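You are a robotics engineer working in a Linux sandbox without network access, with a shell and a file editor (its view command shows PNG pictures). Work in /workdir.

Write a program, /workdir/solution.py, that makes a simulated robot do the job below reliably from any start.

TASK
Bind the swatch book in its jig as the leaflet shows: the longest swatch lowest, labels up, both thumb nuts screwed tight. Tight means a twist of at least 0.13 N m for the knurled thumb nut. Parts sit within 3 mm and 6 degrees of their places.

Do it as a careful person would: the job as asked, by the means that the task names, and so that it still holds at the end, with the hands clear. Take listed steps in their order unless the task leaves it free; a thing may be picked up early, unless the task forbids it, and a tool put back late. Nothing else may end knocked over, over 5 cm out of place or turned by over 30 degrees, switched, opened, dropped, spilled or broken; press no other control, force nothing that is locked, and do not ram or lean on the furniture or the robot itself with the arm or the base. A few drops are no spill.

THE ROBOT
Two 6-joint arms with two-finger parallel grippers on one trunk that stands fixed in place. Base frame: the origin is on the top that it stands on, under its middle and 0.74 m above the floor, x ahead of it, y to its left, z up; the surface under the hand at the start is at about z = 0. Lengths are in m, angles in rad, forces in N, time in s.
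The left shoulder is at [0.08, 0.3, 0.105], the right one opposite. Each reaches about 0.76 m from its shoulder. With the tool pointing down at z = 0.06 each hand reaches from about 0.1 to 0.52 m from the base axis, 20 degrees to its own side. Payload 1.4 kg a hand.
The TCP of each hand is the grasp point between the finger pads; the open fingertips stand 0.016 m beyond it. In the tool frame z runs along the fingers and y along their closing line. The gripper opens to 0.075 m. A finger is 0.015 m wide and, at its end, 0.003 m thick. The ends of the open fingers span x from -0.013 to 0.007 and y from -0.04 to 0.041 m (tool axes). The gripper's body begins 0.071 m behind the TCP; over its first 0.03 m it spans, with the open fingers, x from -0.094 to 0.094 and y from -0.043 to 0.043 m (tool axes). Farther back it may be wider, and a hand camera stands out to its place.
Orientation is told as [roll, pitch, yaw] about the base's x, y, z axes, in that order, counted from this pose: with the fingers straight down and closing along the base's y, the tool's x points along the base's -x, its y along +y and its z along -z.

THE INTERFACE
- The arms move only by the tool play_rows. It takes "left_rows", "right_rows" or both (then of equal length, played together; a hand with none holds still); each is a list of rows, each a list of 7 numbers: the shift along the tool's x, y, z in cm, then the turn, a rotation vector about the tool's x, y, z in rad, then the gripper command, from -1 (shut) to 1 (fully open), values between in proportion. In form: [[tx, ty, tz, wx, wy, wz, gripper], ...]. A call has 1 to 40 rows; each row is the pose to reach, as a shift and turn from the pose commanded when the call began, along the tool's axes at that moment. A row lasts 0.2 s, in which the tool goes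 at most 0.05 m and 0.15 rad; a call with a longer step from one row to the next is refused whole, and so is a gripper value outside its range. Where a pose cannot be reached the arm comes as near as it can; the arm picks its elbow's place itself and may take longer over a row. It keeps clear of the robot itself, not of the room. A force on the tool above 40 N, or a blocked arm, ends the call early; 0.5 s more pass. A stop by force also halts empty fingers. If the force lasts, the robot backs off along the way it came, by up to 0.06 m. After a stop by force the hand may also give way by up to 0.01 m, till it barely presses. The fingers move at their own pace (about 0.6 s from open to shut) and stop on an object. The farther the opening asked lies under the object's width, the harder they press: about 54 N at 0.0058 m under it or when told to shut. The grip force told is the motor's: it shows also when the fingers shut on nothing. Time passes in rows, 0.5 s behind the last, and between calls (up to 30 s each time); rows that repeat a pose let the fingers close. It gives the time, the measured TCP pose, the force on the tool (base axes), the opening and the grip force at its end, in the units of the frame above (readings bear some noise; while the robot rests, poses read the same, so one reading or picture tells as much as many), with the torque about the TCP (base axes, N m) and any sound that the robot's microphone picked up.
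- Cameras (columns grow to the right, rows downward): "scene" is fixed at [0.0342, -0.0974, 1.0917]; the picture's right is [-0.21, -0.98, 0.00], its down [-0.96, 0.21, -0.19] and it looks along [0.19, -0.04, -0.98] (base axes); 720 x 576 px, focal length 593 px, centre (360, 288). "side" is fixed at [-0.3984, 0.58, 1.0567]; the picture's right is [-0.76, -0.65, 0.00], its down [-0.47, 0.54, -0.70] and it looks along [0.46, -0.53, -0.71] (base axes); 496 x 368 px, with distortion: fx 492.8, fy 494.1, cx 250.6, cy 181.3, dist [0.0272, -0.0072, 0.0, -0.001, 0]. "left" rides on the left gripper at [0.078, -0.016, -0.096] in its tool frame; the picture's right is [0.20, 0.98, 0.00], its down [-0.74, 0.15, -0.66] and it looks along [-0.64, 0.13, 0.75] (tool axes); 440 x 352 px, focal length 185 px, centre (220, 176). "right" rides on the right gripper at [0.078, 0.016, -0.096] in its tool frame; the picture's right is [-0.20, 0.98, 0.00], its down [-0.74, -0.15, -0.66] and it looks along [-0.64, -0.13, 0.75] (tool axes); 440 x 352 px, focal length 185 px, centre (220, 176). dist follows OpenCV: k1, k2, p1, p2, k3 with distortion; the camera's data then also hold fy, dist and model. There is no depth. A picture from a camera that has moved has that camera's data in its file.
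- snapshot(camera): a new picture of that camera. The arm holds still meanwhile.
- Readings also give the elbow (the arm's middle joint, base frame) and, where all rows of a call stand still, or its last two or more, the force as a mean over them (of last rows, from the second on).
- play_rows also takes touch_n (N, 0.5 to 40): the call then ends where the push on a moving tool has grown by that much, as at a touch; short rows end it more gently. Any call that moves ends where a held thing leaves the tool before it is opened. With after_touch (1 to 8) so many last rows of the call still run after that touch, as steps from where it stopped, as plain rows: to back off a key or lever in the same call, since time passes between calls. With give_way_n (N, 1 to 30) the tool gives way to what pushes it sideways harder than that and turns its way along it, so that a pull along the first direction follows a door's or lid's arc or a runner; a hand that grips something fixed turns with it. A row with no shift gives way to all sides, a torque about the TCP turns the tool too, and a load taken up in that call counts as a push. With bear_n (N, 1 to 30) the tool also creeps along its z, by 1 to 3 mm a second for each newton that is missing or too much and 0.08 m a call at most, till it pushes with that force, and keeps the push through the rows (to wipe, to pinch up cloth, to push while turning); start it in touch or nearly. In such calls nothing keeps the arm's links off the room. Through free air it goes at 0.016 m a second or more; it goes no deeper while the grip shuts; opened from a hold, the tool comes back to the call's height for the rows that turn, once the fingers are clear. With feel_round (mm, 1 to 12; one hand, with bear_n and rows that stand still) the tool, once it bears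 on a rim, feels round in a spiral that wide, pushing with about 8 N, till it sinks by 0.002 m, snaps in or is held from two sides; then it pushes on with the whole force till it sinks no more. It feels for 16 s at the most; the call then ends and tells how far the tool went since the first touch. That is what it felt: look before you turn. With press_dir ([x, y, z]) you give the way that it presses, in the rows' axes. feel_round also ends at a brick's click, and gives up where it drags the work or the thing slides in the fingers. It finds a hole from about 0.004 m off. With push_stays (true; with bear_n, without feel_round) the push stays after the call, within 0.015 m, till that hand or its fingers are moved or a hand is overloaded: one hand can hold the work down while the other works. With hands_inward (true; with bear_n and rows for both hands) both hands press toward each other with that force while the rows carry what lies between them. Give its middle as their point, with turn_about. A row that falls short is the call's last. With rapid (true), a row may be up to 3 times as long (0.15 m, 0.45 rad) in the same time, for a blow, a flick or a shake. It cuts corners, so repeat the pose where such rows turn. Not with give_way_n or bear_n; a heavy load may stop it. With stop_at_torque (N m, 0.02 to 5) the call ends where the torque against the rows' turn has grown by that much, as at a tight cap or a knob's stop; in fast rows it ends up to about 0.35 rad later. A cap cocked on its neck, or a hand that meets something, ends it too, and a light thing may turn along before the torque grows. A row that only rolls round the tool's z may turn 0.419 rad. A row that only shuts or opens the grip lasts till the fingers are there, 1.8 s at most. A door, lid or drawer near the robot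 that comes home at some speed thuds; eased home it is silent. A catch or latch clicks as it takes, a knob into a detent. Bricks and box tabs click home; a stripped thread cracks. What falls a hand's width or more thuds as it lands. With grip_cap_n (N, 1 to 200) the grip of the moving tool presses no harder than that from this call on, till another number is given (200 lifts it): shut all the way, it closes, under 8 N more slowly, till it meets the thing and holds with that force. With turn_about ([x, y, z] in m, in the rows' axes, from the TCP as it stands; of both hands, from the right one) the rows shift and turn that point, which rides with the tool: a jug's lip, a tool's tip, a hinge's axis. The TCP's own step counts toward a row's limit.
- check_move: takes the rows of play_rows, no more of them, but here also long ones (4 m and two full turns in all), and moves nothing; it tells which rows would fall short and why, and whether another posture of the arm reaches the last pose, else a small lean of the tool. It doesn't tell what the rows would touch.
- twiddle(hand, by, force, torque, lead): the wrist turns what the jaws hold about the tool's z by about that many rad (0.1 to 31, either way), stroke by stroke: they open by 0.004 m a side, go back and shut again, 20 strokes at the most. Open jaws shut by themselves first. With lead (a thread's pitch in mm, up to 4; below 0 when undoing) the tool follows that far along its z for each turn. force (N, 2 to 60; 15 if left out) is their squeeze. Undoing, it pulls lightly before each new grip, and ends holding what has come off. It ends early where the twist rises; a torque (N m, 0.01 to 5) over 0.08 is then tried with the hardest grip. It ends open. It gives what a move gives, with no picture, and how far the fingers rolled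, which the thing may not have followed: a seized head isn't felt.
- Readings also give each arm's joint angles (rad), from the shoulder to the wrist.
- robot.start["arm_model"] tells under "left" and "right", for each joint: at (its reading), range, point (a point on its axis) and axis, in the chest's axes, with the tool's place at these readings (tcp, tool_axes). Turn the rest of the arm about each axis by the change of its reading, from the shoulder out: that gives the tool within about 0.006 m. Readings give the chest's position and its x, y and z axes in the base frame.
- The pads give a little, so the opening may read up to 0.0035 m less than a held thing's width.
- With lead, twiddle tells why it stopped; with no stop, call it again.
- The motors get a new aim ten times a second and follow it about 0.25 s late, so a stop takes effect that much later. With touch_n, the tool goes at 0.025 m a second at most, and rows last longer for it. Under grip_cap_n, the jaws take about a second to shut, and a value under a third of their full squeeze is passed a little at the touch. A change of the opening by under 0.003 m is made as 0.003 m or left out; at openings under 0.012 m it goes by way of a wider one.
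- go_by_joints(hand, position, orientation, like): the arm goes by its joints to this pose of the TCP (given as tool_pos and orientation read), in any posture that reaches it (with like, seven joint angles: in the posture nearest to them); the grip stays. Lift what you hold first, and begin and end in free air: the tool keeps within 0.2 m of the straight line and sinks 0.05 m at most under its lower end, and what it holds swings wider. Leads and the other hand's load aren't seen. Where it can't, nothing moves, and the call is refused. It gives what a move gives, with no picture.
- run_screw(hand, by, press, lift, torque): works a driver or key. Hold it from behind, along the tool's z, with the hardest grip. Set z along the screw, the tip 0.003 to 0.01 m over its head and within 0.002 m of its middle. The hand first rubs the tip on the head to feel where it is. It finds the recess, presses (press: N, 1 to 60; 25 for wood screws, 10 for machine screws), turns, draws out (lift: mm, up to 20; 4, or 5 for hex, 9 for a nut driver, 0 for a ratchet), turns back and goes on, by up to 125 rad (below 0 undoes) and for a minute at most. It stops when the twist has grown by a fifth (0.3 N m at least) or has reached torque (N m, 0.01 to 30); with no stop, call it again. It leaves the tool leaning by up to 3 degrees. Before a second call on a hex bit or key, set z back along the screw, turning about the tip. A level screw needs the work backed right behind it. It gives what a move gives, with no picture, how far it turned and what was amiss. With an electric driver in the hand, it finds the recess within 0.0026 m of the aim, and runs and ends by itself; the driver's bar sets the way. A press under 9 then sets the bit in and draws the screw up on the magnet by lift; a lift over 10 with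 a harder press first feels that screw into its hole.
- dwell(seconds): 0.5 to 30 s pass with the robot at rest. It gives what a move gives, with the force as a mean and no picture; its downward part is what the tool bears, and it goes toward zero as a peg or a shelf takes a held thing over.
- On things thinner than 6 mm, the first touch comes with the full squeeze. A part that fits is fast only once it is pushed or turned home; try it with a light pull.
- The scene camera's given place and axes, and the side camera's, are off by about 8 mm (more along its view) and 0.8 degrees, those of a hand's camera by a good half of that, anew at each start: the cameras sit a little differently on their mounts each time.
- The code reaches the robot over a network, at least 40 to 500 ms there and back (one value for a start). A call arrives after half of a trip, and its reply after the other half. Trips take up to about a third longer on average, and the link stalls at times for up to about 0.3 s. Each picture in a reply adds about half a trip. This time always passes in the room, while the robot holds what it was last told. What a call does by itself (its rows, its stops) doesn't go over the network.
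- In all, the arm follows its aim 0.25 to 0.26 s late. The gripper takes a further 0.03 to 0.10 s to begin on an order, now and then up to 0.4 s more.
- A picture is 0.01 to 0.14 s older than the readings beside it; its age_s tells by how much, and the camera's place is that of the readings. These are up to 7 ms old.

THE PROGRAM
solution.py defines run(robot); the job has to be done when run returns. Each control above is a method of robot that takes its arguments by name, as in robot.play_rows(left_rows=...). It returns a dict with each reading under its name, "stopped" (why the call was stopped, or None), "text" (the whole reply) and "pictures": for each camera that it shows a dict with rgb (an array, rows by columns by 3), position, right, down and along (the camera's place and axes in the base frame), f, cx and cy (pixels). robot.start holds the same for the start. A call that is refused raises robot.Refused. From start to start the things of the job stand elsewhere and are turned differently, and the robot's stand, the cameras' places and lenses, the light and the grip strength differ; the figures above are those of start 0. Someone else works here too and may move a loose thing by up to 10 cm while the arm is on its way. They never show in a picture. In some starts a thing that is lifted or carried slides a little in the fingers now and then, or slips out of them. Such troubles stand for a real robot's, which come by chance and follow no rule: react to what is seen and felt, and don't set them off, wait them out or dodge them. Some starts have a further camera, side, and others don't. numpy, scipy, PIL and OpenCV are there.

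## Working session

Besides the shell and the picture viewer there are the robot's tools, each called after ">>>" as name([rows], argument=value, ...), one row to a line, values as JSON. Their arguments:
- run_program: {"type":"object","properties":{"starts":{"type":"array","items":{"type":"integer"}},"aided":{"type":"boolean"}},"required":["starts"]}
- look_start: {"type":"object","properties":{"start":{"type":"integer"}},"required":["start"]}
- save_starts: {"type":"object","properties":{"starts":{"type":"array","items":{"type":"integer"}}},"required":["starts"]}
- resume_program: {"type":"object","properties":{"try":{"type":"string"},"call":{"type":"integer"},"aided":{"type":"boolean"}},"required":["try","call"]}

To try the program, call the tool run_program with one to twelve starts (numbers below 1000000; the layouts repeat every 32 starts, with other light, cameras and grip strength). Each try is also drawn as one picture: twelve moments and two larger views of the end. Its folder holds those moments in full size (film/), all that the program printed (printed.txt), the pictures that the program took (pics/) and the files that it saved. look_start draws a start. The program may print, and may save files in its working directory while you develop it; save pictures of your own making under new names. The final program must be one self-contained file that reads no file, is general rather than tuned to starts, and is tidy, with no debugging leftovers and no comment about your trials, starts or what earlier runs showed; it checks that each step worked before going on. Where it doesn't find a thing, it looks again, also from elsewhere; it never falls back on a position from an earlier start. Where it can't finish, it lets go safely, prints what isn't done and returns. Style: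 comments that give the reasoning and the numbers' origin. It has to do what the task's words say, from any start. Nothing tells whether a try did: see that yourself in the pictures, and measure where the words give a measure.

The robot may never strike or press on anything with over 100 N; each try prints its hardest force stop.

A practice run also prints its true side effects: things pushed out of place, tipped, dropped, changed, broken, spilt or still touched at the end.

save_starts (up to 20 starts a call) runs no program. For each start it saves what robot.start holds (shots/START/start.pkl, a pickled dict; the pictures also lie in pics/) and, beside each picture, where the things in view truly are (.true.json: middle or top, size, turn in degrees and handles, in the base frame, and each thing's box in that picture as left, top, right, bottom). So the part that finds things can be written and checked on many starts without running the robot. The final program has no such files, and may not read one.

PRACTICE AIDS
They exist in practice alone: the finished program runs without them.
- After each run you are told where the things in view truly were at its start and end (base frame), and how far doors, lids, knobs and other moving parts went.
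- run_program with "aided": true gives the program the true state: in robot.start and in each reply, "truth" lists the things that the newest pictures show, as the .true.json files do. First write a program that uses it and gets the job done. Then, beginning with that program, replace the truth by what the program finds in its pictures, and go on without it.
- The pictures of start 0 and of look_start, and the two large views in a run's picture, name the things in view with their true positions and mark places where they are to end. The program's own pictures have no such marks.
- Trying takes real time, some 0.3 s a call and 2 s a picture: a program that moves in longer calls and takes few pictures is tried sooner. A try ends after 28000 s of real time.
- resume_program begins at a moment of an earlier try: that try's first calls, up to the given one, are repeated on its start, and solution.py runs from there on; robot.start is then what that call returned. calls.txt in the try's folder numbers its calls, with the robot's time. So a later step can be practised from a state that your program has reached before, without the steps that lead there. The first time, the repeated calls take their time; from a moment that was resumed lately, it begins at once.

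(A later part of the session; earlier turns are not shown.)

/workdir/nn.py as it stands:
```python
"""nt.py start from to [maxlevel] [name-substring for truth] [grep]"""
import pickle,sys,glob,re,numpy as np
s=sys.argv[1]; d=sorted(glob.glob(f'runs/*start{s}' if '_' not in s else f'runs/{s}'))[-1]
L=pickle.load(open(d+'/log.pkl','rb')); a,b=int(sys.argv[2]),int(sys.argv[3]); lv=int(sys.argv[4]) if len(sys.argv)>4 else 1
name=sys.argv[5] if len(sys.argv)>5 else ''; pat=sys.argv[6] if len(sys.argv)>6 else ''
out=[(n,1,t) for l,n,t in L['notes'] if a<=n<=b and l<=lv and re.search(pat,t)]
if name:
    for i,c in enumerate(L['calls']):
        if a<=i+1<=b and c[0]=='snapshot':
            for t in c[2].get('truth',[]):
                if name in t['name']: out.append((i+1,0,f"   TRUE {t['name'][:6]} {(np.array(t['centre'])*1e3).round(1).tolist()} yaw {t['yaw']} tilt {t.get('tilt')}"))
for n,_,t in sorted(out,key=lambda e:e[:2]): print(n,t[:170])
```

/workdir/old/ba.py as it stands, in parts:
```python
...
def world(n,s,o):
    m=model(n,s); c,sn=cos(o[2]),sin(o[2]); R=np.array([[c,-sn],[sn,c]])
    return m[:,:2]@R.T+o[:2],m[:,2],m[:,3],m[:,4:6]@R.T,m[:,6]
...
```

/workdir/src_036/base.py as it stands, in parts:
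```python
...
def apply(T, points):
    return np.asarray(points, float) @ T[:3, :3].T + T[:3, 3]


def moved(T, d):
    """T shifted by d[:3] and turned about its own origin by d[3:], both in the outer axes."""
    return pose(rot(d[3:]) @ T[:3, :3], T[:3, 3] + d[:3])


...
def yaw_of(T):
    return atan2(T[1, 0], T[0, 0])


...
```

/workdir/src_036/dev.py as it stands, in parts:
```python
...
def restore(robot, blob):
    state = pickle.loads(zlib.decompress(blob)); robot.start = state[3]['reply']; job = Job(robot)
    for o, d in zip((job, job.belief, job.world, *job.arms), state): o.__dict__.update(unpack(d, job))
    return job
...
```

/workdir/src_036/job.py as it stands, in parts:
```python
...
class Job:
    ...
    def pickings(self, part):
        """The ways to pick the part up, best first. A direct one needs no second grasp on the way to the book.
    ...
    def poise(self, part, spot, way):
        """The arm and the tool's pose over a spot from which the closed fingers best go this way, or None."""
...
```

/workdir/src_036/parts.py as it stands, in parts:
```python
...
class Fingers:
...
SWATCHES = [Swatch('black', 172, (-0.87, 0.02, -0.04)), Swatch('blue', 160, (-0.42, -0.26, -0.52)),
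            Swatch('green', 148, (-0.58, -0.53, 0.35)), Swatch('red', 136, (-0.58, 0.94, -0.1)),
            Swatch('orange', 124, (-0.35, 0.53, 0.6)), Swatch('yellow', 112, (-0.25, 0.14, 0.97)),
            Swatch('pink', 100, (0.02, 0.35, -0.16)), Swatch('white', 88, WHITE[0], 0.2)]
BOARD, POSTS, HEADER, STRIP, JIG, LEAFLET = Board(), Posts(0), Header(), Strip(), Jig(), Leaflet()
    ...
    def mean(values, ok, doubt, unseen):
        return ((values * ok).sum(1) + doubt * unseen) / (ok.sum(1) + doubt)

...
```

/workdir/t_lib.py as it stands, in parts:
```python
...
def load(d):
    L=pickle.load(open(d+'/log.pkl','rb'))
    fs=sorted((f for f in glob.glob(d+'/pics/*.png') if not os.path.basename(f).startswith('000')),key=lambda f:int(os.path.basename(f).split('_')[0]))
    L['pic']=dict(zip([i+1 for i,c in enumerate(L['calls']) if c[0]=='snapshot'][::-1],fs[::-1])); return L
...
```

View /workdir/runs/041_start1071/film.png

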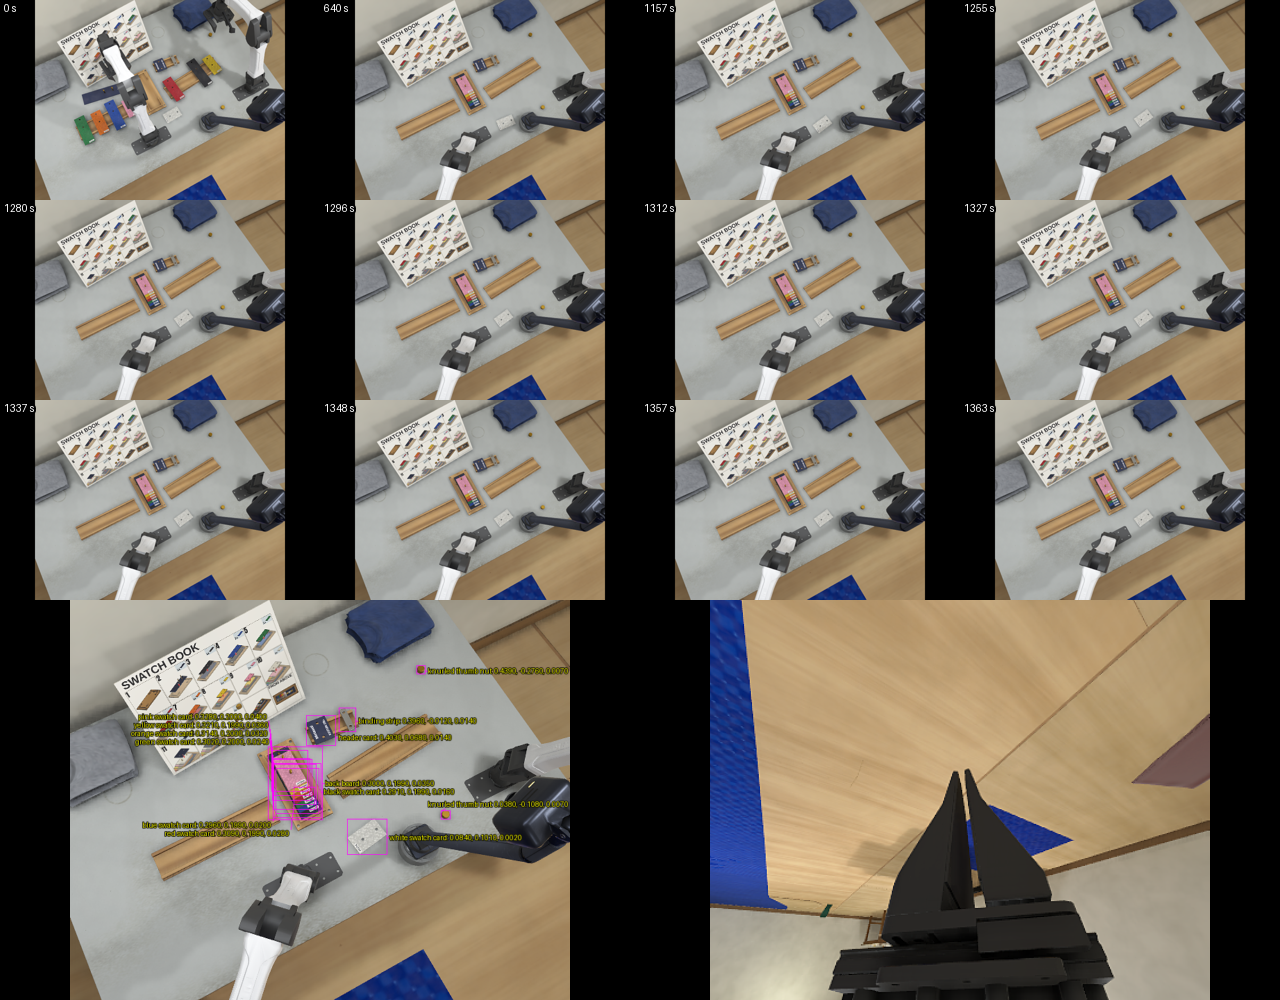

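```bash
cd /workdir && python nn.py 041_start1071 318 420 1 white | cut -c1-210 | head -130
```

```text
318   enter 0.00 0.00 depth 8.7 at [-1.02 0.49 -8.7 0.66 2.6 0.04] F [-5.7 1.80 -0.20]
318   enter 0.00 0.00 depth 8.7 at [-1.02 0.49 -8.7 0.66 2.6 0.04] F [-5.7 1.80 -0.20]
319    TRUE white  [127.0, 143.0, 2.0] yaw -177.0 tilt 0
319   find pink swatch score 0.69 agree 0.89 0.89 off [-0.20 -0.00 0.10 0.18 -0.12 -0.03]
319   held [-0.89 0.03 13.3] [-0.28 -0.18 0.43] 0.69
320   enter 0.00 0.00 depth 8.8 at [-1.14 0.49 -8.8 0.73 2.6 0.03] F [-4.1 1.90 -1.00]
321 PUT pink swatch [0.45 0.09 -0.30 0.21 0.87 0.04]
326    TRUE white  [127.0, 143.0, 2.0] yaw -177.0 tilt 0
326   find pink swatch score 0.79 agree 0.94 0.94 off [0.55 -0.43 -0.37 1.19 1.24 0.22]
326   in place pink swatch off [0.55 -0.43 -0.37 1.19 1.24 0.22]
326   find jig score 0.74 agree 0.95 0.94 off [-0.08 -0.07 0.58 0.25 0.41 -0.11]
326   jig True 5.7
326   posts 0.51 1.45 [-0.15 -0.07 -0.00 0.00 -0.00 -0.01]
326 PICK white swatch left cost 0.06 G 0.00 -0.00 flip False
329    TRUE white  [127.0, 143.0, 2.0] yaw -177.0 tilt 0
329   find white swatch score 0.79 agree 1.00 1.00 off [-0.17 -1.18 3.5 6.2 1.13 0.23]
331    TRUE white  [59.0, 101.0, 2.0] yaw 175.0 tilt 0
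331   find white swatch score 0.33 agree 0.00 0.02 off [6.6 -16.0 3.9 -0.93 1.41 17.5]
331 TROUBLE the white swatch is not where it was
337    TRUE white  [59.0, 101.0, 2.0] yaw 175.0 tilt 0
337 scene scene white swatch 0.90 [60.5 90.7 7.0] -1.66 Swatch 0
338    TRUE white  [59.0, 101.0, 2.0] yaw 175.0 tilt 0
338 DRAG white swatch right [35.9 34.8 -0.00] tilt 3.0 at [72.0 106.2 3.5] tool x [-0.98 0.00 0.17] of 1
345    TRUE white  [59.0, 101.0, 2.0] yaw 175.0 tilt 0
345   find white swatch score 0.86 agree 0.97 0.97 off [-1.64 -1.99 4.4 1.34 -2.6 0.10]
345   find white swatch score 0.86 agree 0.97 0.97 off [-1.65 -1.98 4.3 1.47 -3.0 -0.00]
345   ink 0.15 0.02
348   trim [2.9 0.49] h 11.7
349   trim [0.93 0.79] h 12.8
349   trim [0.93 0.79] h 12.8
351   dragged [30.1 31.6 0.32] [0.00 0.00 -9.9] [-5.5 -11.1 1.90]
358    TRUE white  [85.0, 128.0, 2.0] yaw 176.0 tilt 0
358 scene scene white swatch 0.94 [85.8 116.7 7.0] -1.63 Swatch 0
359    TRUE white  [85.0, 128.0, 2.0] yaw 176.0 tilt 0
359 DRAG white swatch left [-14.0 -48.0 -0.00] tilt 3.3 at [84.7 110.6 1.91] tool x [0.64 0.37 -0.67] of 1
365    TRUE white  [85.0, 128.0, 2.0] yaw 176.0 tilt 0
365   find white swatch score 0.81 agree 0.67 0.77 off [3.1 -5.6 0.18 6.5 -4.2 2.1]
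365   find white swatch score 0.80 agree 0.61 0.77 off [3.1 -5.7 0.15 6.7 -4.3 2.2]
365   ink 0.20 0.01
365   moved 46.4
368   trim [-0.07 0.69] h 5.6
370   dragged [-16.3 -36.7 0.81] [0.00 0.00 -10.1] [2.8 11.6 12.4]
377    TRUE white  [67.0, 96.0, 2.0] yaw 178.0 tilt 0
377 scene scene white swatch 0.85 [67.9 85.4 7.0] -1.61 Swatch 0
378    TRUE white  [67.0, 96.0, 2.0] yaw 178.0 tilt 0
378 DRAG white swatch right [21.5 45.2 -0.00] tilt 2.9 at [75.6 103.7 4.2] tool x [-0.94 0.00 0.34] of 1
386    TRUE white  [67.0, 96.0, 2.0] yaw 178.0 tilt 0
386   find white swatch score 0.87 agree 1.00 1.00 off [-0.01 -0.50 3.4 1.53 -0.90 0.11]
386   find white swatch score 0.87 agree 1.00 1.00 off [0.00 -0.48 3.3 2.0 -1.19 0.07]
386   ink 0.17 0.02
389   trim [0.16 0.05] h 9.3
391   dragged [20.1 39.3 0.61] [0.00 0.00 -9.6] [-6.1 -12.7 0.00]
398    TRUE white  [84.0, 131.0, 2.0] yaw -180.0 tilt 0
398 scene scene white swatch 0.84 [85.2 119.5 7.0] -1.57 Swatch 0
399    TRUE white  [84.0, 131.0, 2.0] yaw -180.0 tilt 0
399 DRAG white swatch left [-9.2 -49.2 -0.00] tilt 4.2 at [84.9 113.3 1.76] tool x [0.64 0.37 -0.67] of 1
405    TRUE white  [84.0, 131.0, 2.0] yaw -180.0 tilt 0
405   find white swatch score 0.79 agree 0.71 0.78 off [1.55 -5.2 1.10 9.0 -2.8 3.1]
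405   find white swatch score 0.78 agree 0.68 0.78 off [1.43 -5.2 1.15 9.2 -3.1 3.3]
405   ink 0.20 0.01
405   moved 46.1
408   trim [-0.65 -0.21] h 6.4
410   dragged [-12.2 -35.7 0.90] [0.00 0.00 -9.6] [3.2 9.5 12.1]
417    TRUE white  [69.0, 99.0, 2.0] yaw -177.0 tilt 0
417 scene scene white swatch 0.80 [70.4 87.8 7.0] -1.51 Swatch 0.00
418    TRUE white  [69.0, 99.0, 2.0] yaw -177.0 tilt 0
418 DRAG white swatch right [25.8 42.8 -0.00] tilt 3.3 at [78.3 105.4 4.0] tool x [-0.98 0.00 0.17] of 1
```

```bash
cd /workdir && cat src/room.py src/arm.py
```

```text
# ---------------------------------------------------------------------------------------------- the room
# Points on a finger (as in Fingers.LINE), and on the gripper's body and its camera (from the robot's description).
FINGER = np.array([[6.6, 0, 15.8], [6.6, 3, 14.4], [0, 1.5, 14.7], [-6.1, 0, 13.6], [-6.1, 3, 13.6], [-13, 2, 6],
                   [7, 5, 4], [-4, 5, 4], [-22, 3, -4], [7, 7.5, -12], [-45, 3, -30], [7, 21, -46], [8, 25, -54]])
BODY = np.vstack([at_height(grid(np.linspace(-94, 94, 9), (-43, -21, 0, 21, 43)), -71),
                  at_height(grid((-94, 0, 94), (-43, 43)), -101), at_height(grid((60, 100), (-38, 38)), -120)])
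# The robot refuses poses in which the gripper nears its own body. These balls (x, y, z, radius; left hand, camera
# first) give the same limit as its check_move does, to about 6 mm.
BALLS = np.array([[79, -19, -84, 21], [82, -16, -115, 24], [-11, 45, -63, 31], [-3, -48, -57, 26], [-89, -45, -81, 18],
                  [-101, 56, -128, 24], [-7, 38, -6, 22], [4, -37, 29, 17], [-44, 0, -166, 40]], float)
# The gripper's motor stands out behind the body, opposite the camera. With the hand level it is the lowest point.
MOTOR = np.array([-130, 0, -128])
# Room for the several millimetres by which the hand may be off its believed place.
CLEARANCE = 8


def gripper_points(opening):
    return np.vstack([BODY] + Fingers(opening).both(FINGER))


def segment_distance(points, a, b):
    along = np.clip((points - a) @ (b - a) / ((b - a) @ (b - a)), 0, 1)
    return np.linalg.norm(points - a - along[:, None] * (b - a), axis=1)


def robot_hulls(arms, eye):
    """The robot as convex bodies: the pole's foot, and each arm's foot plate, links and gripper.

    Of the arm whose camera is the eye, only the plate and the first link can come into sight."""
    ball = np.vstack([np.eye(3), -np.eye(3), np.mgrid[-1:2:2, -1:2:2, -1:2:2].reshape(3, -1).T / 3 ** 0.5])
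    hulls = [np.vstack([at_height(circle_rim(0, 0, 55, 12), 0), 34 * ball + [0, 0, 120]])]
    for arm in arms:
        places = chain(arm.side, arm.q)[1]
        foot = places[0] * [1, 1, 0]
        # The elbow's ball is the largest because of the forearm's crank.
        joints = [at + radius * ball for at, radius in zip([foot, *places[1:5]], (38, 48, 80, 50, 40))]
        bodies = [at_height(grid((-42, 42), (-104, 104)), 0) + foot, *map(np.vstack, zip(joints, joints[1:])),
                  apply(arm.tool(), gripper_points(arm.opening))]
        hulls += bodies[:2] if arm is eye else bodies
    return hulls


class Room:
    """Keeps an arm and its load off the leaflet, the wall that it leans on, the camera's pole and the robot."""

    def __init__(self, belief):
        self.belief = belief

    def gap(self, arm, q, shape):
        """The least distance to those things at the readings q, and the height of the shape's lowest point."""
        _, places, read = chain(arm.side, q)
        T = arm.tool(q)
        points = apply(T, shape)
        links = np.vstack([np.linspace(places[2], places[3], 4), places[4], places[4] + 60 * T[:3, 2]])
        both, radius = np.vstack([points, links]), np.r_[np.zeros(len(points)), np.full(len(links), 40.0)]
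        sheet = self.belief[JIG.name] @ self.belief[LEAFLET.name]
        up, across, over = apply(inv(sheet), both).T
        # The gripper's body is bulkier than its corners tell: it needs 14 mm more where it can meet the sheet.
        over -= np.clip(0.14 * up, 0, 14)
        # The wall that it leans on is 175 mm behind its lower edge, and the pole stands at the origin.
        wall = 175 - apply(inv(flat(*sheet[:3, 3], yaw_of(sheet))), both)[:, 0]
        gaps = [np.minimum(np.maximum(over, np.abs(across) - LEAFLET.half), wall) - radius,
                np.hypot(*both[:, :2].T) - radius - 45]
        # Towards the robot the balls stand for the gripper's body, whose corners would claim more room than it takes.
        front, foot = points[len(BODY):], places[0] * [1, 1, 0]
        gaps += [segment_distance(front, places[1], places[2]) - 30]
        gaps += [segment_distance(front * [1, side, 1], foot, places[0]) - 45 for side in (1, -1)]
        # The aims that the robot checks lead the readings by some 8 mm.
        balls, sizes = apply(read, BALLS[:, :3] * [1, arm.side, 1]), BALLS[:, 3] + 8
        gaps += [distance - sizes for distance in (
            segment_distance(balls, foot, foot + [0, 0, 64]) - 41, segment_distance(balls, places[1], places[2]) - 21,
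            np.linalg.norm(balls - places[1], axis=1) - 38, segment_distance(balls * [1, -1, 1], foot, places[0]) - 80,
            np.hypot(*balls[:, :2].T) - 55)]
        return min(map(np.min, gaps)), points[:, 2].min()

    def allows(self, arm, q, shape, spare=0.06):
        return margin(q) > spare and self.gap(arm, q, shape)[0] > CLEARANCE

    def lifted(self, arm, q, shape, floor):
        """q raised till the shape is above the floor: straight up while there is room, then by the shoulder."""
        for _ in range(30):
            gap, height = self.gap(arm, q, shape)
            if height > floor - 0.5:
                break
            higher = inverse(arm.side, raised(forward(arm.side, q), min(floor - height, 12)))
            free = (margin(higher) > min(margin(q), 0.08) - 1e-3
                    and self.gap(arm, higher, shape)[0] > min(gap, CLEARANCE) - 1)
            q = higher if free else arm.sunk(q, -min(floor - height + 1, 12))
        return q

    def route(self, arm, a, b, shape, floor):
        """Readings to pass on the way from a to b: none if the way is free, else one or two drawn ever more widely."""
        least, floor = np.min([(14, floor), self.gap(arm, a, shape), self.gap(arm, b, shape)], axis=0) - [2, 3]

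        def free(*stops):
            for p, q in zip(stops, stops[1:]):
                for r in np.linspace(p, q, 3 + int(np.abs((q - p) * [3, 3, 3, 2, 2, 1]).max() / 0.12)):
                    gap, height = self.gap(arm, r, shape)
                    if gap < least or height < floor:
                        return False
            return True

        if free(a, b):
            return [b]
        rng = np.random.default_rng(0)
        for tries in range(400):
            wide = min(tries / 60, 1)
            shares = ([0.5], [0.2, 0.8])[tries % 2]
            vias = [a + (b - a) * np.clip(share + wide * rng.normal(0, 0.5, 6), 0, 1) for share in shares]
            vias = [q - SHOULDER * rng.uniform(0.05, 0.2 + 0.3 * wide) + wide * rng.normal(0, 0.15, 6) for q in vias]
            if min(map(margin, vias)) > 0.05 and free(a, *vias, b):
                return vias + [b]
        raise Trouble('no free way for the arm')


class Table:
    """What the scene picture shows of the table top, on a grid of 4 mm: how far it is bare, and where coloured."""

    XS, YS = np.arange(0, 720, 4.0), np.arange(-720, 720, 4.0)

    def __init__(self, view, camera):
        uv = view.pixel(apply(inv(camera), at_height(grid(self.XS, self.YS), 0)))
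        tints = lookup(view.tints, uv).reshape(len(self.XS), len(self.YS), 3)
        window = np.ones((3, 3), np.uint8)
        even = (cv2.dilate(tints, window) - cv2.erode(tints, window)).max(2) < 0.14
        grey = (np.abs(tints - [-0.05, 0, 0]) < [0.4, 0.07, 0.09]).all(2)
        bare = np.pad(even & grey & view.shows(uv).reshape(even.shape), 1)
        distance = 4 * cv2.distanceTransform(bare.astype(np.uint8), cv2.DIST_L2, 5)[1:-1, 1:-1]
        # Only the largest patch is the table: a small one may be the top of something grey.
        _, patches = cv2.connectedComponents((distance > 6).astype(np.uint8))
        self.distance = distance * (patches == np.bincount(patches[patches > 0], minlength=2).argmax())
        self.coloured = (np.abs(tints - [-0.1, 0, 0]) > [0.6, 0.1, 0.14]).any(2).astype(np.float32)

    def at(self, image, points):
        return lookup(image, (points[..., 1::-1] - [self.YS[0], self.XS[0]]) / 4)


# ---------------------------------------------------------------------------------------------- the arms
class Trouble(Exception):
    """A step went wrong in a way that another try may mend."""


SHOULDER = np.eye(6)[1]


def gravity(axes, places, T):
    """Weight's torque on each joint in N m, from rough link masses: it only has to vary as the true one does."""
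    middles = np.array([(places[1] + places[2]) / 2, (places[2] + places[3]) / 2, (places[3] + places[4]) / 2,
                        places[4] + 20 * T[:3, 2], places[4] + T[:3, :3] @ [10, 0, 80]])
    carried = np.triu(np.ones((6, 5)), -1) * [1.4, 1.0, 0.45, 0.4, 0.7]
    lever = carried @ middles - carried.sum(1, keepdims=True) * places
    return 9.81e-3 * (axes[:, 1] * lever[:, 0] - axes[:, 0] * lever[:, 1])


class Arm:
    """One arm, moved joint by joint, with what is known of its friction and of the errors in its readings."""

    # What is left of each joint's error beside the modelled ones; it changes with every move of that joint.
    JITTER = np.array([0.5, 0.5, 0.6, 0.7, 0.8, 1.2]) * 1e-3

    def __init__(self, robot, belief, name):
        self.robot, self.belief, self.name = robot, belief, name
        self.side = 1 if name == 'left' else -1
        self.names = self.errors, self.jitter, self.mount = [name + what for what in (' arm', ' jitter', ' camera')]
        # Six errors of the arm's foot, then for each joint its zero, its give under load and half its backlash.
        # Together they allow for the several millimetres and 2 to 6 degrees that the robot's description names.
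        belief.restart(self.errors, np.r_[np.zeros(18), np.full(6, -0.002)], np.r_[
            5, 5, 5, 0.007, 0.007, 0.001, 0.02, 0.02, 0.02, 0.03, 0.03, 0.06,
            1e-5, 0.001, 0.002, 0.01, 0.01, 0.01, np.full(6, 0.0015)])
        belief.restart(self.jitter, np.zeros(6), self.JITTER)
        belief.restart(self.mount, nominal_mount(self.side), sigmas(4.5, 4.5, 0.006, 0.006))
        # How far each joint's aim has to lead it, downwards and upwards, before friction lets it move.
        self.band = np.outer((-1, 1), (0.009, 0.017, 0.015, 0.02, 0.02, 0.018))
        # The same for a kick that lasts one row. Both are first guesses, which the arm's moves correct.
        self.kick = np.full((2, 6), 0.03)
        self.lean, self.greys, self.grip = np.zeros(6), [], 1.0
        self.q, self.aim, self.held, self.parked = None, None, None, False
        self.read(robot.start)

    def read(self, reply):
        """Takes in a reply. Joints read to 0.5 mrad, the tool to 0.1 mm and 0.9 mrad: least squares joins the two."""
        r, side = reply[self.name + '_joint angles'], self.side
        q = np.array([-side * r[0], r[1], r[3] - pi / 2, r[4], side * (r[5] - pi / 2), -side * r[6]])
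        turn = Rotation.from_euler('xyz', reply[self.name + '_orientation']).as_matrix()
        axes, places, T = chain(side, q)
        scale = 1 / sigmas(0.1, 0.1, 0.0009, 0.0009)
        J = np.c_[np.cross(axes, T[:3, 3] - places), axes] * scale
        off = difference(pose(turn @ DOWN, 1e3 * np.array(reply[self.name + '_tool_pos'])), T) * scale
        q = q + np.linalg.solve(J @ J.T + np.eye(6) / 0.0005 ** 2, J @ off)
        if self.q is not None:
            self.lean = self.lean_at(q)
            step = np.abs(q - self.q)
            keep = np.exp(-step.max() / 0.15 - step / 0.05)
            self.belief.mean[self.jitter] = self.belief[self.jitter] * keep
            self.belief.loosen(self.jitter, self.JITTER * np.sqrt(1 - keep ** 2), keep)
        self.q, self.reply, self.opening = q, reply, 1e3 * reply[self.name + '_opening']

    def backlash(self):
        return np.clip(-self.belief[self.errors][18:], 0.001, 0.006)

    def lean_at(self, q):
        """On which flank of its backlash each joint lies (-1 to 1) after a move to q."""
        return np.clip(self.lean + (q - self.q) / self.backlash(), -1, 1)

    def tool(self, q=None, lean=None):
        """Where the tool truly is at these joint readings."""
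        q = self.q if q is None else q
        lean = self.lean if lean is None else lean
        errors = self.belief[self.errors]
        give = errors[12:18] * gravity(*chain(self.side, q))
        T = forward(self.side, q + errors[6:12] + give + errors[18:] * lean + self.belief[self.jitter])
        foot = flat(60, 300 * self.side, 0)
        return moved(foot, errors[:6]) @ inv(foot) @ T

    def camera(self):
        return self.tool() @ self.belief[self.mount]

    def solve(self, T, rounds=3):
        """The joint readings at which the tool is truly at T, or None."""
        ideal = inverse(self.side, T)
        if ideal is None:
            return None
        q = ideal - self.belief[self.errors][6:12]
        for _ in range(rounds):
            now = inverse(self.side, self.tool(q))
            if now is None:
                return None
            q = q + ideal - now
        return q

    def sunk(self, q, depth):
        """q with the shoulder alone turned so that the fingertips go down by depth."""
        for _ in range(4):
            _, places, T = chain(self.side, q)
            lever = (apply(T, [0, 0, 15]) - places[1])[:2] @ [cos(q[0]), sin(q[0])]
            q = q + SHOULDER * depth / 4 / max(lever, 60)
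        return q

    def doubt(self, q):
        """Standard deviation of the tool's height at q."""
        return self.belief.spread(lambda: self.tool(q), [self.errors])[1][2, 2] ** 0.5

    def unsure(self):
        """Three standard deviations of the wrist's zeros: a pose planned now may need that much more range."""
        return 3 * np.sqrt(np.diag(self.belief.P)[self.belief.place[self.errors][9:11]].max())

    def play(self, aims, **options):
        """Plays aims for the joints as rows; tells whether the robot took them all in full."""
        whole = True
        for first in range(0, len(aims), 40):
            some = [np.clip(aim, LOW + 0.005, HIGH - 0.005) for aim in aims[first:first + 40]]
            steps = [inv(forward(self.side, self.aim)) @ forward(self.side, aim) for aim in some]
            rows = [[*(D[:3, 3] / 10).tolist(), *rotvec(D[:3, :3]).tolist(), self.grip] for D in steps]
            try:
                reply = self.robot.play_rows(**{self.name + '_rows': rows}, **options)
            except self.robot.Refused as refusal:
                raise Trouble(f'the {self.name} arm refused a move: {refusal}') from None
            self.read(reply)
            self.aim = some[-1]
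            # Friction and a gentle push leave the tool up to 25 mm and 0.1 rad behind its aim; more means it is caught.
            lag = difference(forward(self.side, self.aim), forward(self.side, self.q))
            caught = np.linalg.norm(lag[:3]) > 35 or np.linalg.norm(lag[3:]) > 0.15
            stopped = reply['stopped'] or caught and 'it fell far short of its aim'
            if stopped or 'out of reach' in reply['text']:
                whole = False
                note('SHORT', self.name, lag, 'out of reach' in reply['text'], level=0)  # dev
                self.anchor()
                if stopped:
                    raise Trouble(f'the {self.name} arm was stopped: {stopped}')
        return whole

    def anchor(self):
        """Rows count from the commanded pose, which no reading tells: a move by joints to a known pose fixes it."""
        self.aim = self.q
        T = forward(self.side, self.q)
        with suppress(self.robot.Refused):
            self.read(self.robot.go_by_joints(
                hand=self.name, position=(T[:3, 3] / 1e3).tolist(), like=list(self.reply[self.name + '_joint angles']),
                orientation=Rotation.from_matrix(T[:3, :3] @ DOWN).as_euler('xyz').tolist()))

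    def go(self, q, pace=1.0, touching=False, middle=None):
        """Moves all joints evenly to the readings q, or in a bow through the readings middle.

        Each aim leads by the joint's friction, so that the joint gets there."""
        before = self.q
        way = np.sign(q - before) * (np.abs(q - before) > 0.001)
        lead = np.select([way < 0, way > 0], self.band, self.band.mean(0))
        first, last = before + 0.8 * lead + 0.2 * self.band.mean(0), np.where(way, q, before) + lead
        bow = 0 if middle is None else middle - (before + q) / 2
        whole = self.play(self.ramp(self.aim, first, 1.5) + self.ramp(first, last, pace, bow) + [last])
        note('   go', (q - before) * 1e3, 'miss', (self.q - q) * 1e3, 'lead', lead * 1e3, level=2)  # dev
        # After a wide swing the joints coast, and where they stop tells little.
        if whole and not touching and np.abs(q - before).max() < 0.8:
            self.learn_friction(self.q - before, way)

    def learn_friction(self, came, asked):
        """A joint that has moved, asked or not, rests at the end of its band; one that stuck has not yet got there."""
        lag, way = self.aim - self.q, np.where(np.abs(came) > 0.005, np.sign(came), asked)
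        for joint in np.flatnonzero(way):
            end, band = int(way[joint] > 0), self.band[:, joint]
            gain = 0.7 if came[joint] * way[joint] > 0.0015 else 1.0
            band[end] += gain * (np.clip(lag[joint], -0.05, 0.05) - band[end])
            band[1 - end] = band[end] - way[joint] * np.clip(band[1] - band[0], 0.012, 0.075)

    def follow(self, path):
        """Plays a path of readings, a row each. Each aim leads in the way that its joint is going just then."""
        lead = self.band.mean(0) + np.diff(self.band, axis=0) / 2 * np.tanh(np.gradient(path, axis=0) / 0.0005)
        self.play(self.ramp(self.aim, path[0] + lead[0], 1.5) + list((path + lead)[1:]))

    def nudge(self, step):
        """Turns joints by a few mrad. Under a steady aim they stick and then jump by 7 to 10 mrad, but a kick of one
        row from the middle of the friction band moves them by 0.45 of what it has beyond a threshold."""
        before, way, end = self.q, np.sign(step), ((step > 0).astype(int), np.arange(6))
        rest = before + self.band.mean(0)
        kick = way * (self.kick[end] + np.abs(step) / 0.45)
        if self.play([rest, rest + kick / max(np.linalg.norm(kick) / 0.13, 1), rest]):
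            self.learn_friction((self.q - before) * (way == 0), np.zeros(6))
        short = np.abs(step) - (self.q - before) * way
        note('   nudge', step[3:] * 1e3, 'came', (self.q - before) * 1e3, 'kick', self.kick[end][3:] * 1e3, level=2)  # dev
        self.kick[end] = np.clip(self.kick[end] + np.abs(way) * np.clip(1.4 * short, -0.008, 0.008), 0.01, 0.06)

    def shake(self):
        """Swings the wrist in small loops while the arm bears down as it does. A part that has caught on the chamfer
        of a post or the edge of a fence then slides home, from up to 1.5 mm off."""
        rest = np.r_[self.aim[:3], self.q[3:] + self.band[:, 3:].mean(0)]
        size = (self.band[1, 3:] - self.band[0, 3:]) / 2 + (0.035, 0.05, 0.025)
        loops = [rest + np.r_[0, 0, 0, size * (cos(a), sin(a), cos(1.5 * a))] for a in np.arange(1, 13) * pi / 3]
        self.play([rest] + loops + [rest])

    def ramp(self, a, b, pace, bow=0):
        """Aims from a to b that start and end softly; at pace 1.5 the fastest row is just inside 50 mm and 0.15 rad."""
        poses = [forward(self.side, q) for q in np.linspace(a, b, 9)]
        steps = np.array([difference(A, B) for A, B in zip(poses, poses[1:])])
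        size = 8 * (np.linalg.norm(steps.reshape(-1, 2, 3), axis=2) / [30, 0.09]).max()
        count = int(size * pi / 2 / pace) + 1
        shares = (1 - np.cos(pi * np.arange(1, count + 1) / count)) / 2
        return [a + (b - a) * share + 4 * bow * share * (1 - share) for share in shares]

    def open(self, width):
        """The gripper's command runs from -1 to 1 over its 75 mm."""
        self.grip = float(np.clip(width / 37.5 - 1, -1, 1))
        self.play([self.aim] * 2)

    def shut(self, force):
        self.grip = -1.0
        self.play([self.aim] * 4, grip_cap_n=force)

    def polar(self, bearing, radius, z, pitch):
        """The joint angles for a pose in the arm's own plane."""
        q = inverse(self.side, pose(rot_y(pitch) @ DOWN, (60 + radius, 300 * self.side, z)))
        return np.r_[bearing, q[1:]]

    def tucked(self, bearing):
        """Drawn in over its foot, the arm can swing round inside the table's edges and above all that lies on it."""
        return self.polar(bearing, 190, 160, -0.1)

    def view(self):
        """A new picture from the hand, with the fingers and the gripper's body marked as hidden."""
        view = View(self.robot.snapshot(camera=self.name)['pictures'][self.name], self.greys)
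        T = inv(self.belief[self.mount])
        for hull in Fingers(self.opening).both(Fingers.HULL):
            view.hide(T, hull)
        view.hidden[int(view.pixel(apply(T, [7, 0, -58]))[1]):] = 1
        keep_view(view)  # dev
        return view

    def find_fingers(self):
        """The fingers' outline tells where the camera sits on the hand."""
        view = View(self.robot.snapshot(camera=self.name)['pictures'][self.name], self.greys)
        fingers = Fingers(self.opening)

        def predict():
            return inv(self.belief[self.mount])

        T, S = self.belief.spread(predict, [self.mount])
        points, ways, _ = fingers.outline()
        X = apply(T, points)
        tangent = view.pixel(X + 0.1 * ways @ T[:3, :3].T) - view.pixel(X)
        normal = 2.5 * tangent[:, ::-1] * [-1, 1] / np.linalg.norm(tangent, axis=1, keepdims=True)
        # The mount may be off by three times 4.5 mm, so the fit starts from the shift at which the black fingers
        # stand out best.
        shifts = np.mgrid[-14:15:1.4, -14:15:1.4, -16:17:2.0].reshape(3, -1).T
        uv = view.pixel(X + shifts[:, None])
        dark = view.likeness([(-0.9, 0, 0)], 0.4)
        shift = shifts[np.abs((lookup(dark, uv + normal) - lookup(dark, uv - normal)).sum(1)).argmax()]
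        fit = Fit(view, fingers, moved(T, np.r_[shift, 0, 0, 0]), T, S)
        keep_view(view); note('fingers', self.name, fit.agree)  # dev
        return fit.agree > 0.7 and self.belief.learn(predict, [self.mount], fit)
```

```bash
cd /workdir && python nn.py 041_start1028 850 1006 1 nut | grep -v "find jig\|jig True\|posts" | cut -c1-190 | head -120; cat t_lib.py
```

```text
852    TRUE knurle [365.0, 1.0, 60.0] yaw 90.0 tilt 0
852    TRUE knurle [320.0, 0.0, 59.0] yaw 93.0 tilt 0
856   stroke 0.10 18.8 49.9 [1.85 0.00 44.1]
857   stroke 0.08 18.8 50.5 [1.74 0.16 43.9]
858   stroke 0.10 18.8 50.5 [1.82 -0.05 44.9]
859   stroke 0.10 18.8 49.9 [1.48 0.03 43.5]
860   stroke 0.07 18.8 50.6 [1.63 0.70 43.8]
861   stroke 0.09 18.8 50.0 [2.2 0.30 43.7]
861 TURN second thumb nut turned 33.3 firm True twist [0.00 -0.02 0.00 0.00 -0.03 -0.01]
866    TRUE knurle [365.0, 0.0, 59.0] yaw -139.0 tilt 0
866    TRUE knurle [320.0, 0.0, 59.0] yaw 93.0 tilt 0
868   stroke 0.41 18.8 49.6 [0.75 -0.59 43.3]
868 TURN second thumb nut turned 34.0 firm True twist [0.31]
876    TRUE knurle [364.0, 0.0, 59.0] yaw -179.0 tilt 0
876    TRUE knurle [319.0, 0.0, 59.0] yaw 93.0 tilt 0
881    TRUE knurle [364.0, 0.0, 59.0] yaw -179.0 tilt 0
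881    TRUE knurle [319.0, 0.0, 59.0] yaw 93.0 tilt 0
885   stroke 0.21 18.2 49.5 [1.63 -0.52 43.3]
886   stroke 0.09 18.5 50.7 [2.5 -0.36 43.1]
887   stroke 0.09 18.5 50.1 [2.7 -2.3 44.4]
888   stroke 0.19 18.5 49.9 [1.45 0.28 43.0]
889   stroke 0.21 18.2 50.7 [1.67 0.09 43.0]
890   stroke 0.29 18.2 50.0 [1.50 -0.04 43.1]
890 TURN second thumb nut turned 38.0 firm True twist [0.11 -0.01 -0.01 0.09 0.11 0.19]
895    TRUE knurle [365.0, -1.0, 59.0] yaw 162.0 tilt 0
895    TRUE knurle [320.0, 0.0, 59.0] yaw 93.0 tilt 0
897   stroke 0.16 18.8 50.1 [0.59 -0.73 42.1]
898   stroke 0.17 18.5 49.6 [-0.09 -0.47 42.0]
899   stroke 0.12 18.5 50.1 [1.19 -1.15 43.3]
900   stroke 0.10 18.5 50.2 [0.97 -0.92 42.1]
901   stroke 0.19 18.5 50.2 [1.10 -0.62 42.1]
902   stroke 0.20 18.2 49.9 [-0.15 -0.04 41.9]
902 TURN second thumb nut turned 42.0 firm True twist [0.06 0.07 0.02 0.00 0.09 0.10]
907    TRUE knurle [365.0, -1.0, 59.0] yaw 160.0 tilt 0
907    TRUE knurle [320.0, 0.0, 59.0] yaw 93.0 tilt 0
911   stroke 0.24 18.8 50.3 [2.0 0.01 43.1]
912   stroke 0.19 18.8 49.8 [2.9 -0.64 42.9]
913   stroke 0.14 18.8 50.1 [2.7 -1.86 44.1]
914   stroke 0.14 18.5 50.1 [1.67 0.14 42.8]
915   stroke 0.13 18.5 49.9 [1.97 0.32 43.0]
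916   stroke 0.13 18.5 50.1 [1.02 0.24 42.9]
916 TURN second thumb nut turned 46.0 firm True twist [0.14 0.09 0.04 0.04 0.03 0.03]
921    TRUE knurle [365.0, -1.0, 59.0] yaw 159.0 tilt 0
921    TRUE knurle [320.0, 0.0, 59.0] yaw 93.0 tilt 0
924   stroke 0.25 18.8 49.6 [1.78 0.24 43.6]
925   stroke 0.25 18.8 50.0 [0.99 -0.53 43.3]
926   stroke 0.17 18.8 50.3 [0.61 -0.12 44.9]
927   stroke 0.16 18.8 49.7 [0.94 0.83 43.3]
928   stroke 0.15 18.5 50.3 [1.60 0.43 43.4]
929   stroke 0.10 18.5 49.8 [0.96 0.69 43.3]
929 TURN second thumb nut turned 50.1 firm True twist [0.15 0.15 0.07 0.06 0.05 0.00]
934    TRUE knurle [365.0, -1.0, 59.0] yaw 157.0 tilt 0
934    TRUE knurle [320.0, 0.0, 59.0] yaw 93.0 tilt 0
939   stroke 0.31 18.8 50.3 [2.6 0.53 42.3]
940   stroke 0.14 18.2 50.0 [7.1 -1.78 42.3]
941 SHORT left [-15.2 4.3 4.4 0.03 0.02 -0.21] False
942 TROUBLE the left arm was stopped: stopped in row 7 (left hand): the held thing left the tool; the commanded pose is now the measured one
948    TRUE knurle [364.0, 1.0, 59.0] yaw 157.0 tilt 0
948    TRUE knurle [319.0, 1.0, 59.0] yaw 93.0 tilt 0
953    TRUE knurle [364.0, 1.0, 59.0] yaw 157.0 tilt 0
953    TRUE knurle [319.0, 1.0, 59.0] yaw 93.0 tilt 0
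958   stroke 0.31 18.8 50.7 [0.52 -1.48 45.3]
959   stroke 0.26 18.8 50.0 [4.2 -0.88 45.3]
960   stroke 0.23 18.8 50.0 [2.8 -2.6 45.6]
961   stroke 0.20 18.2 50.3 [2.4 -6.3 45.3]
962 SHORT left [4.2 12.2 9.0 0.04 -0.05 -0.26] False
963 TROUBLE the left arm was stopped: stopped in row 6 (left hand): the held thing left the tool; the commanded pose is now the measured one
969    TRUE knurle [365.0, 1.0, 59.0] yaw 156.0 tilt 0
969    TRUE knurle [320.0, 1.0, 59.0] yaw 93.0 tilt 0
974    TRUE knurle [365.0, 1.0, 59.0] yaw 156.0 tilt 0
974    TRUE knurle [320.0, 1.0, 59.0] yaw 93.0 tilt 0
978   stroke 0.29 18.8 50.1 [0.79 -0.93 43.4]
979   stroke 0.22 18.8 50.3 [0.48 -0.65 43.3]
980   stroke 0.20 18.8 50.2 [0.84 -0.44 44.4]
981   stroke 0.20 18.8 50.0 [1.25 0.40 42.9]
982   stroke 0.13 18.8 49.8 [1.90 -0.05 43.0]
983   stroke 0.16 18.5 49.5 [1.06 0.88 43.0]
983 TURN second thumb nut turned 59.4 firm True twist [0.19 0.12 0.10 0.10 0.03 0.06]
988    TRUE knurle [365.0, -1.0, 59.0] yaw 154.0 tilt 0
988    TRUE knurle [320.0, 0.0, 59.0] yaw 93.0 tilt 0
990   stroke 0.32 18.8 50.3 [0.06 -0.98 42.2]
990 TURN second thumb nut turned 60.1 firm True twist [0.22]
998    TRUE knurle [365.0, 0.0, 59.0] yaw 154.0 tilt 0
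998    TRUE knurle [320.0, 0.0, 59.0] yaw 93.0 tilt 0
1003    TRUE knurle [365.0, 0.0, 59.0] yaw 154.0 tilt 0
1003    TRUE knurle [320.0, 0.0, 59.0] yaw 93.0 tilt 0
1005   stroke 0.33 18.8 50.1 [1.05 -0.45 41.5]
1005 TURN second thumb nut turned 60.8 firm True twist [0.23]
import pickle,sys,glob,re,os,numpy as np,cv2,build
exec(build.source())
np.set_printoptions(precision=2,suppress=True,linewidth=200)
def load(d):
    L=pickle.load(open(d+'/log.pkl','rb'))
    fs=sorted((f for f in glob.glob(d+'/pics/*.png') if not os.path.basename(f).startswith('000')),key=lambda f:int(os.path.basename(f).split('_')[0]))
    L['pic']=dict(zip([i+1 for i,c in enumerate(L['calls']) if c[0]=='snapshot'][::-1],fs[::-1])); return L
def picture(L,n):
    c=L['calls'][n-1]; p=dict(c[2]['pictures'][c[1]['camera']]); p['rgb']=cv2.imread(L['pic'][n])[...,::-1]; return p
def run_of(s): return sorted(glob.glob(f'/workdir/runs/*start{s}' if '_' not in str(s) else f'/workdir/runs/{s}'))[-1]
def nums(t): return np.array([float(x) for x in re.findall(r'-?\d+\.?\d*',t)])

def greys(L,d,cam):
    G=L.setdefault('greys',{}).setdefault(cam,[])
    if not G:
        import json
        f=glob.glob(f'{d}/pics/000*{cam}*.png')
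        if f:
            p=json.load(open(f[0][:-4]+'.json')); p['rgb']=cv2.imread(f[0])[...,::-1]; View(p,G)
        else:
            for n in sorted(L['pic'])[2:]:
                if L['calls'][n-1][1]['camera']==cam:
                    try: View(picture(L,n),G); break
                    except IndexError: pass
    return G
```

```bash
cd /workdir && cat > t_zone.py <<'E'
from t_lib import *
import time
d='runs/041_start1071'; L=load(d)
print([k for k in L['states']])
class R:
    Refused=Exception
call,blob=L['states']['t517']
job=restore(R(),blob)
part=SWATCHES[-1]
T0=job.belief[part.name]; print(T0[:3,3],yaw_of(T0), job.world.lying, job.belief[JIG.name][:3,3])
mid=apply(T0,[(part.x0+part.x1)/2,0,0])
t=time.time()
for y in range(200,-201,-20):
    row=''
    for x in range(20,200,20):
        job.belief.mean[part.name]=moved(T0,np.r_[x-mid[0],y-mid[1],0,0,0,0])
        o=job.pickings(part)
        pl=job.poise(part,np.array([x,y,4.]),np.array([50.,0,0]))
        row+=(f'{o[0].cost:6.1f}' if o else '     -')+('*' if pl else ' ')
    print(f'{y:5d}',row)
print(time.time()-t)
E
python t_zone.py
```

```text
[0, 't41', 1, 2, 3, 4, 5, 6, 7, 8, 't331', 't517', 't519', 't521', 't523', 't525', 't527', 't529', 't531', 't533', 't535', 't537', 't539', 't541', 't543', 't545', 't547', 't549', 't551', 't553', 't555', 't557', 't559', 't561', 't563', 't565', 't567', 't569', 't571', 't573']
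[88.32 87.87 -0.23] -1.416995656478385 [<t_lib.Header object at 0x7f86a013c980>, <t_lib.Strip object at 0x7f86a013cad0>, <t_lib.Nut object at 0x7f86a013d010>, <t_lib.Nut object at 0x7f86a00e2d50>] [302.81 197.51   0.12]
  200      -      -      -*  26.4*   4.2*   4.2*   3.8*  27.5*  26.1*
  180      -*     -*     -*  25.0*   3.6*   3.6*   0.8*  27.1*  25.7*
  160      -*     -*     -*  25.3*   4.2*   0.7*   0.4*  26.8*  26.7*
  140      -*     -*     -*     -*   3.6*   0.2*   0.1*   1.4*   1.2*
  120   28.2*     -*     -*     -*   3.2*   0.1*   0.1*   0.1*   0.3*
  100   29.9      -      -*     -*   3.1*   0.1*   0.1*   0.1*   1.1*
   80   27.3      -*     -*     -*  23.9*   0.1*   0.1*   0.1*   1.6*
   60   31.1      -      -      -*  24.8*   0.6*   0.1*   0.1*   1.7*
   40      -      -      -      -   30.6*   3.9*   0.1*   0.1*   1.7*
   20      -      -      -      -      -*   8.8*   0.1*   0.1*   1.6*
    0      -      -      -      -      -   25.7*   0.1*   0.1*   1.2*
  -20      -      -      -      -      -*  21.5*   0.1*   0.1*   0.8*
  -40      -      -      -      -      -*   0.8*   0.1*   0.1*   0.2*
  -60      -      -      -      -*  21.7*   0.1*   0.1*   0.1*   0.2*
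  -80      -      -      -*     -*  21.9*   0.1*   0.1*   0.1*   0.1*
 -100      -      -      -*     -*  28.0*   0.3*   0.3*   0.1*   0.1*
 -120      -*     -      -*     -*  28.8*   0.8*   0.8*   0.3*   0.3*
 -140      -*     -*     -*     -*     -*   1.6*   1.3*   1.1*   0.3*
 -160      -*     -*     -*     -*     -*   2.8*   1.8*   1.8*   1.1*
 -180      -      -*     -*     -*     -*   3.4*   2.6*   2.6*   1.8*
 -200      -      -*     -*     -*     -*  24.0*   4.1*   3.8*   2.6*
142.04367208480835
```

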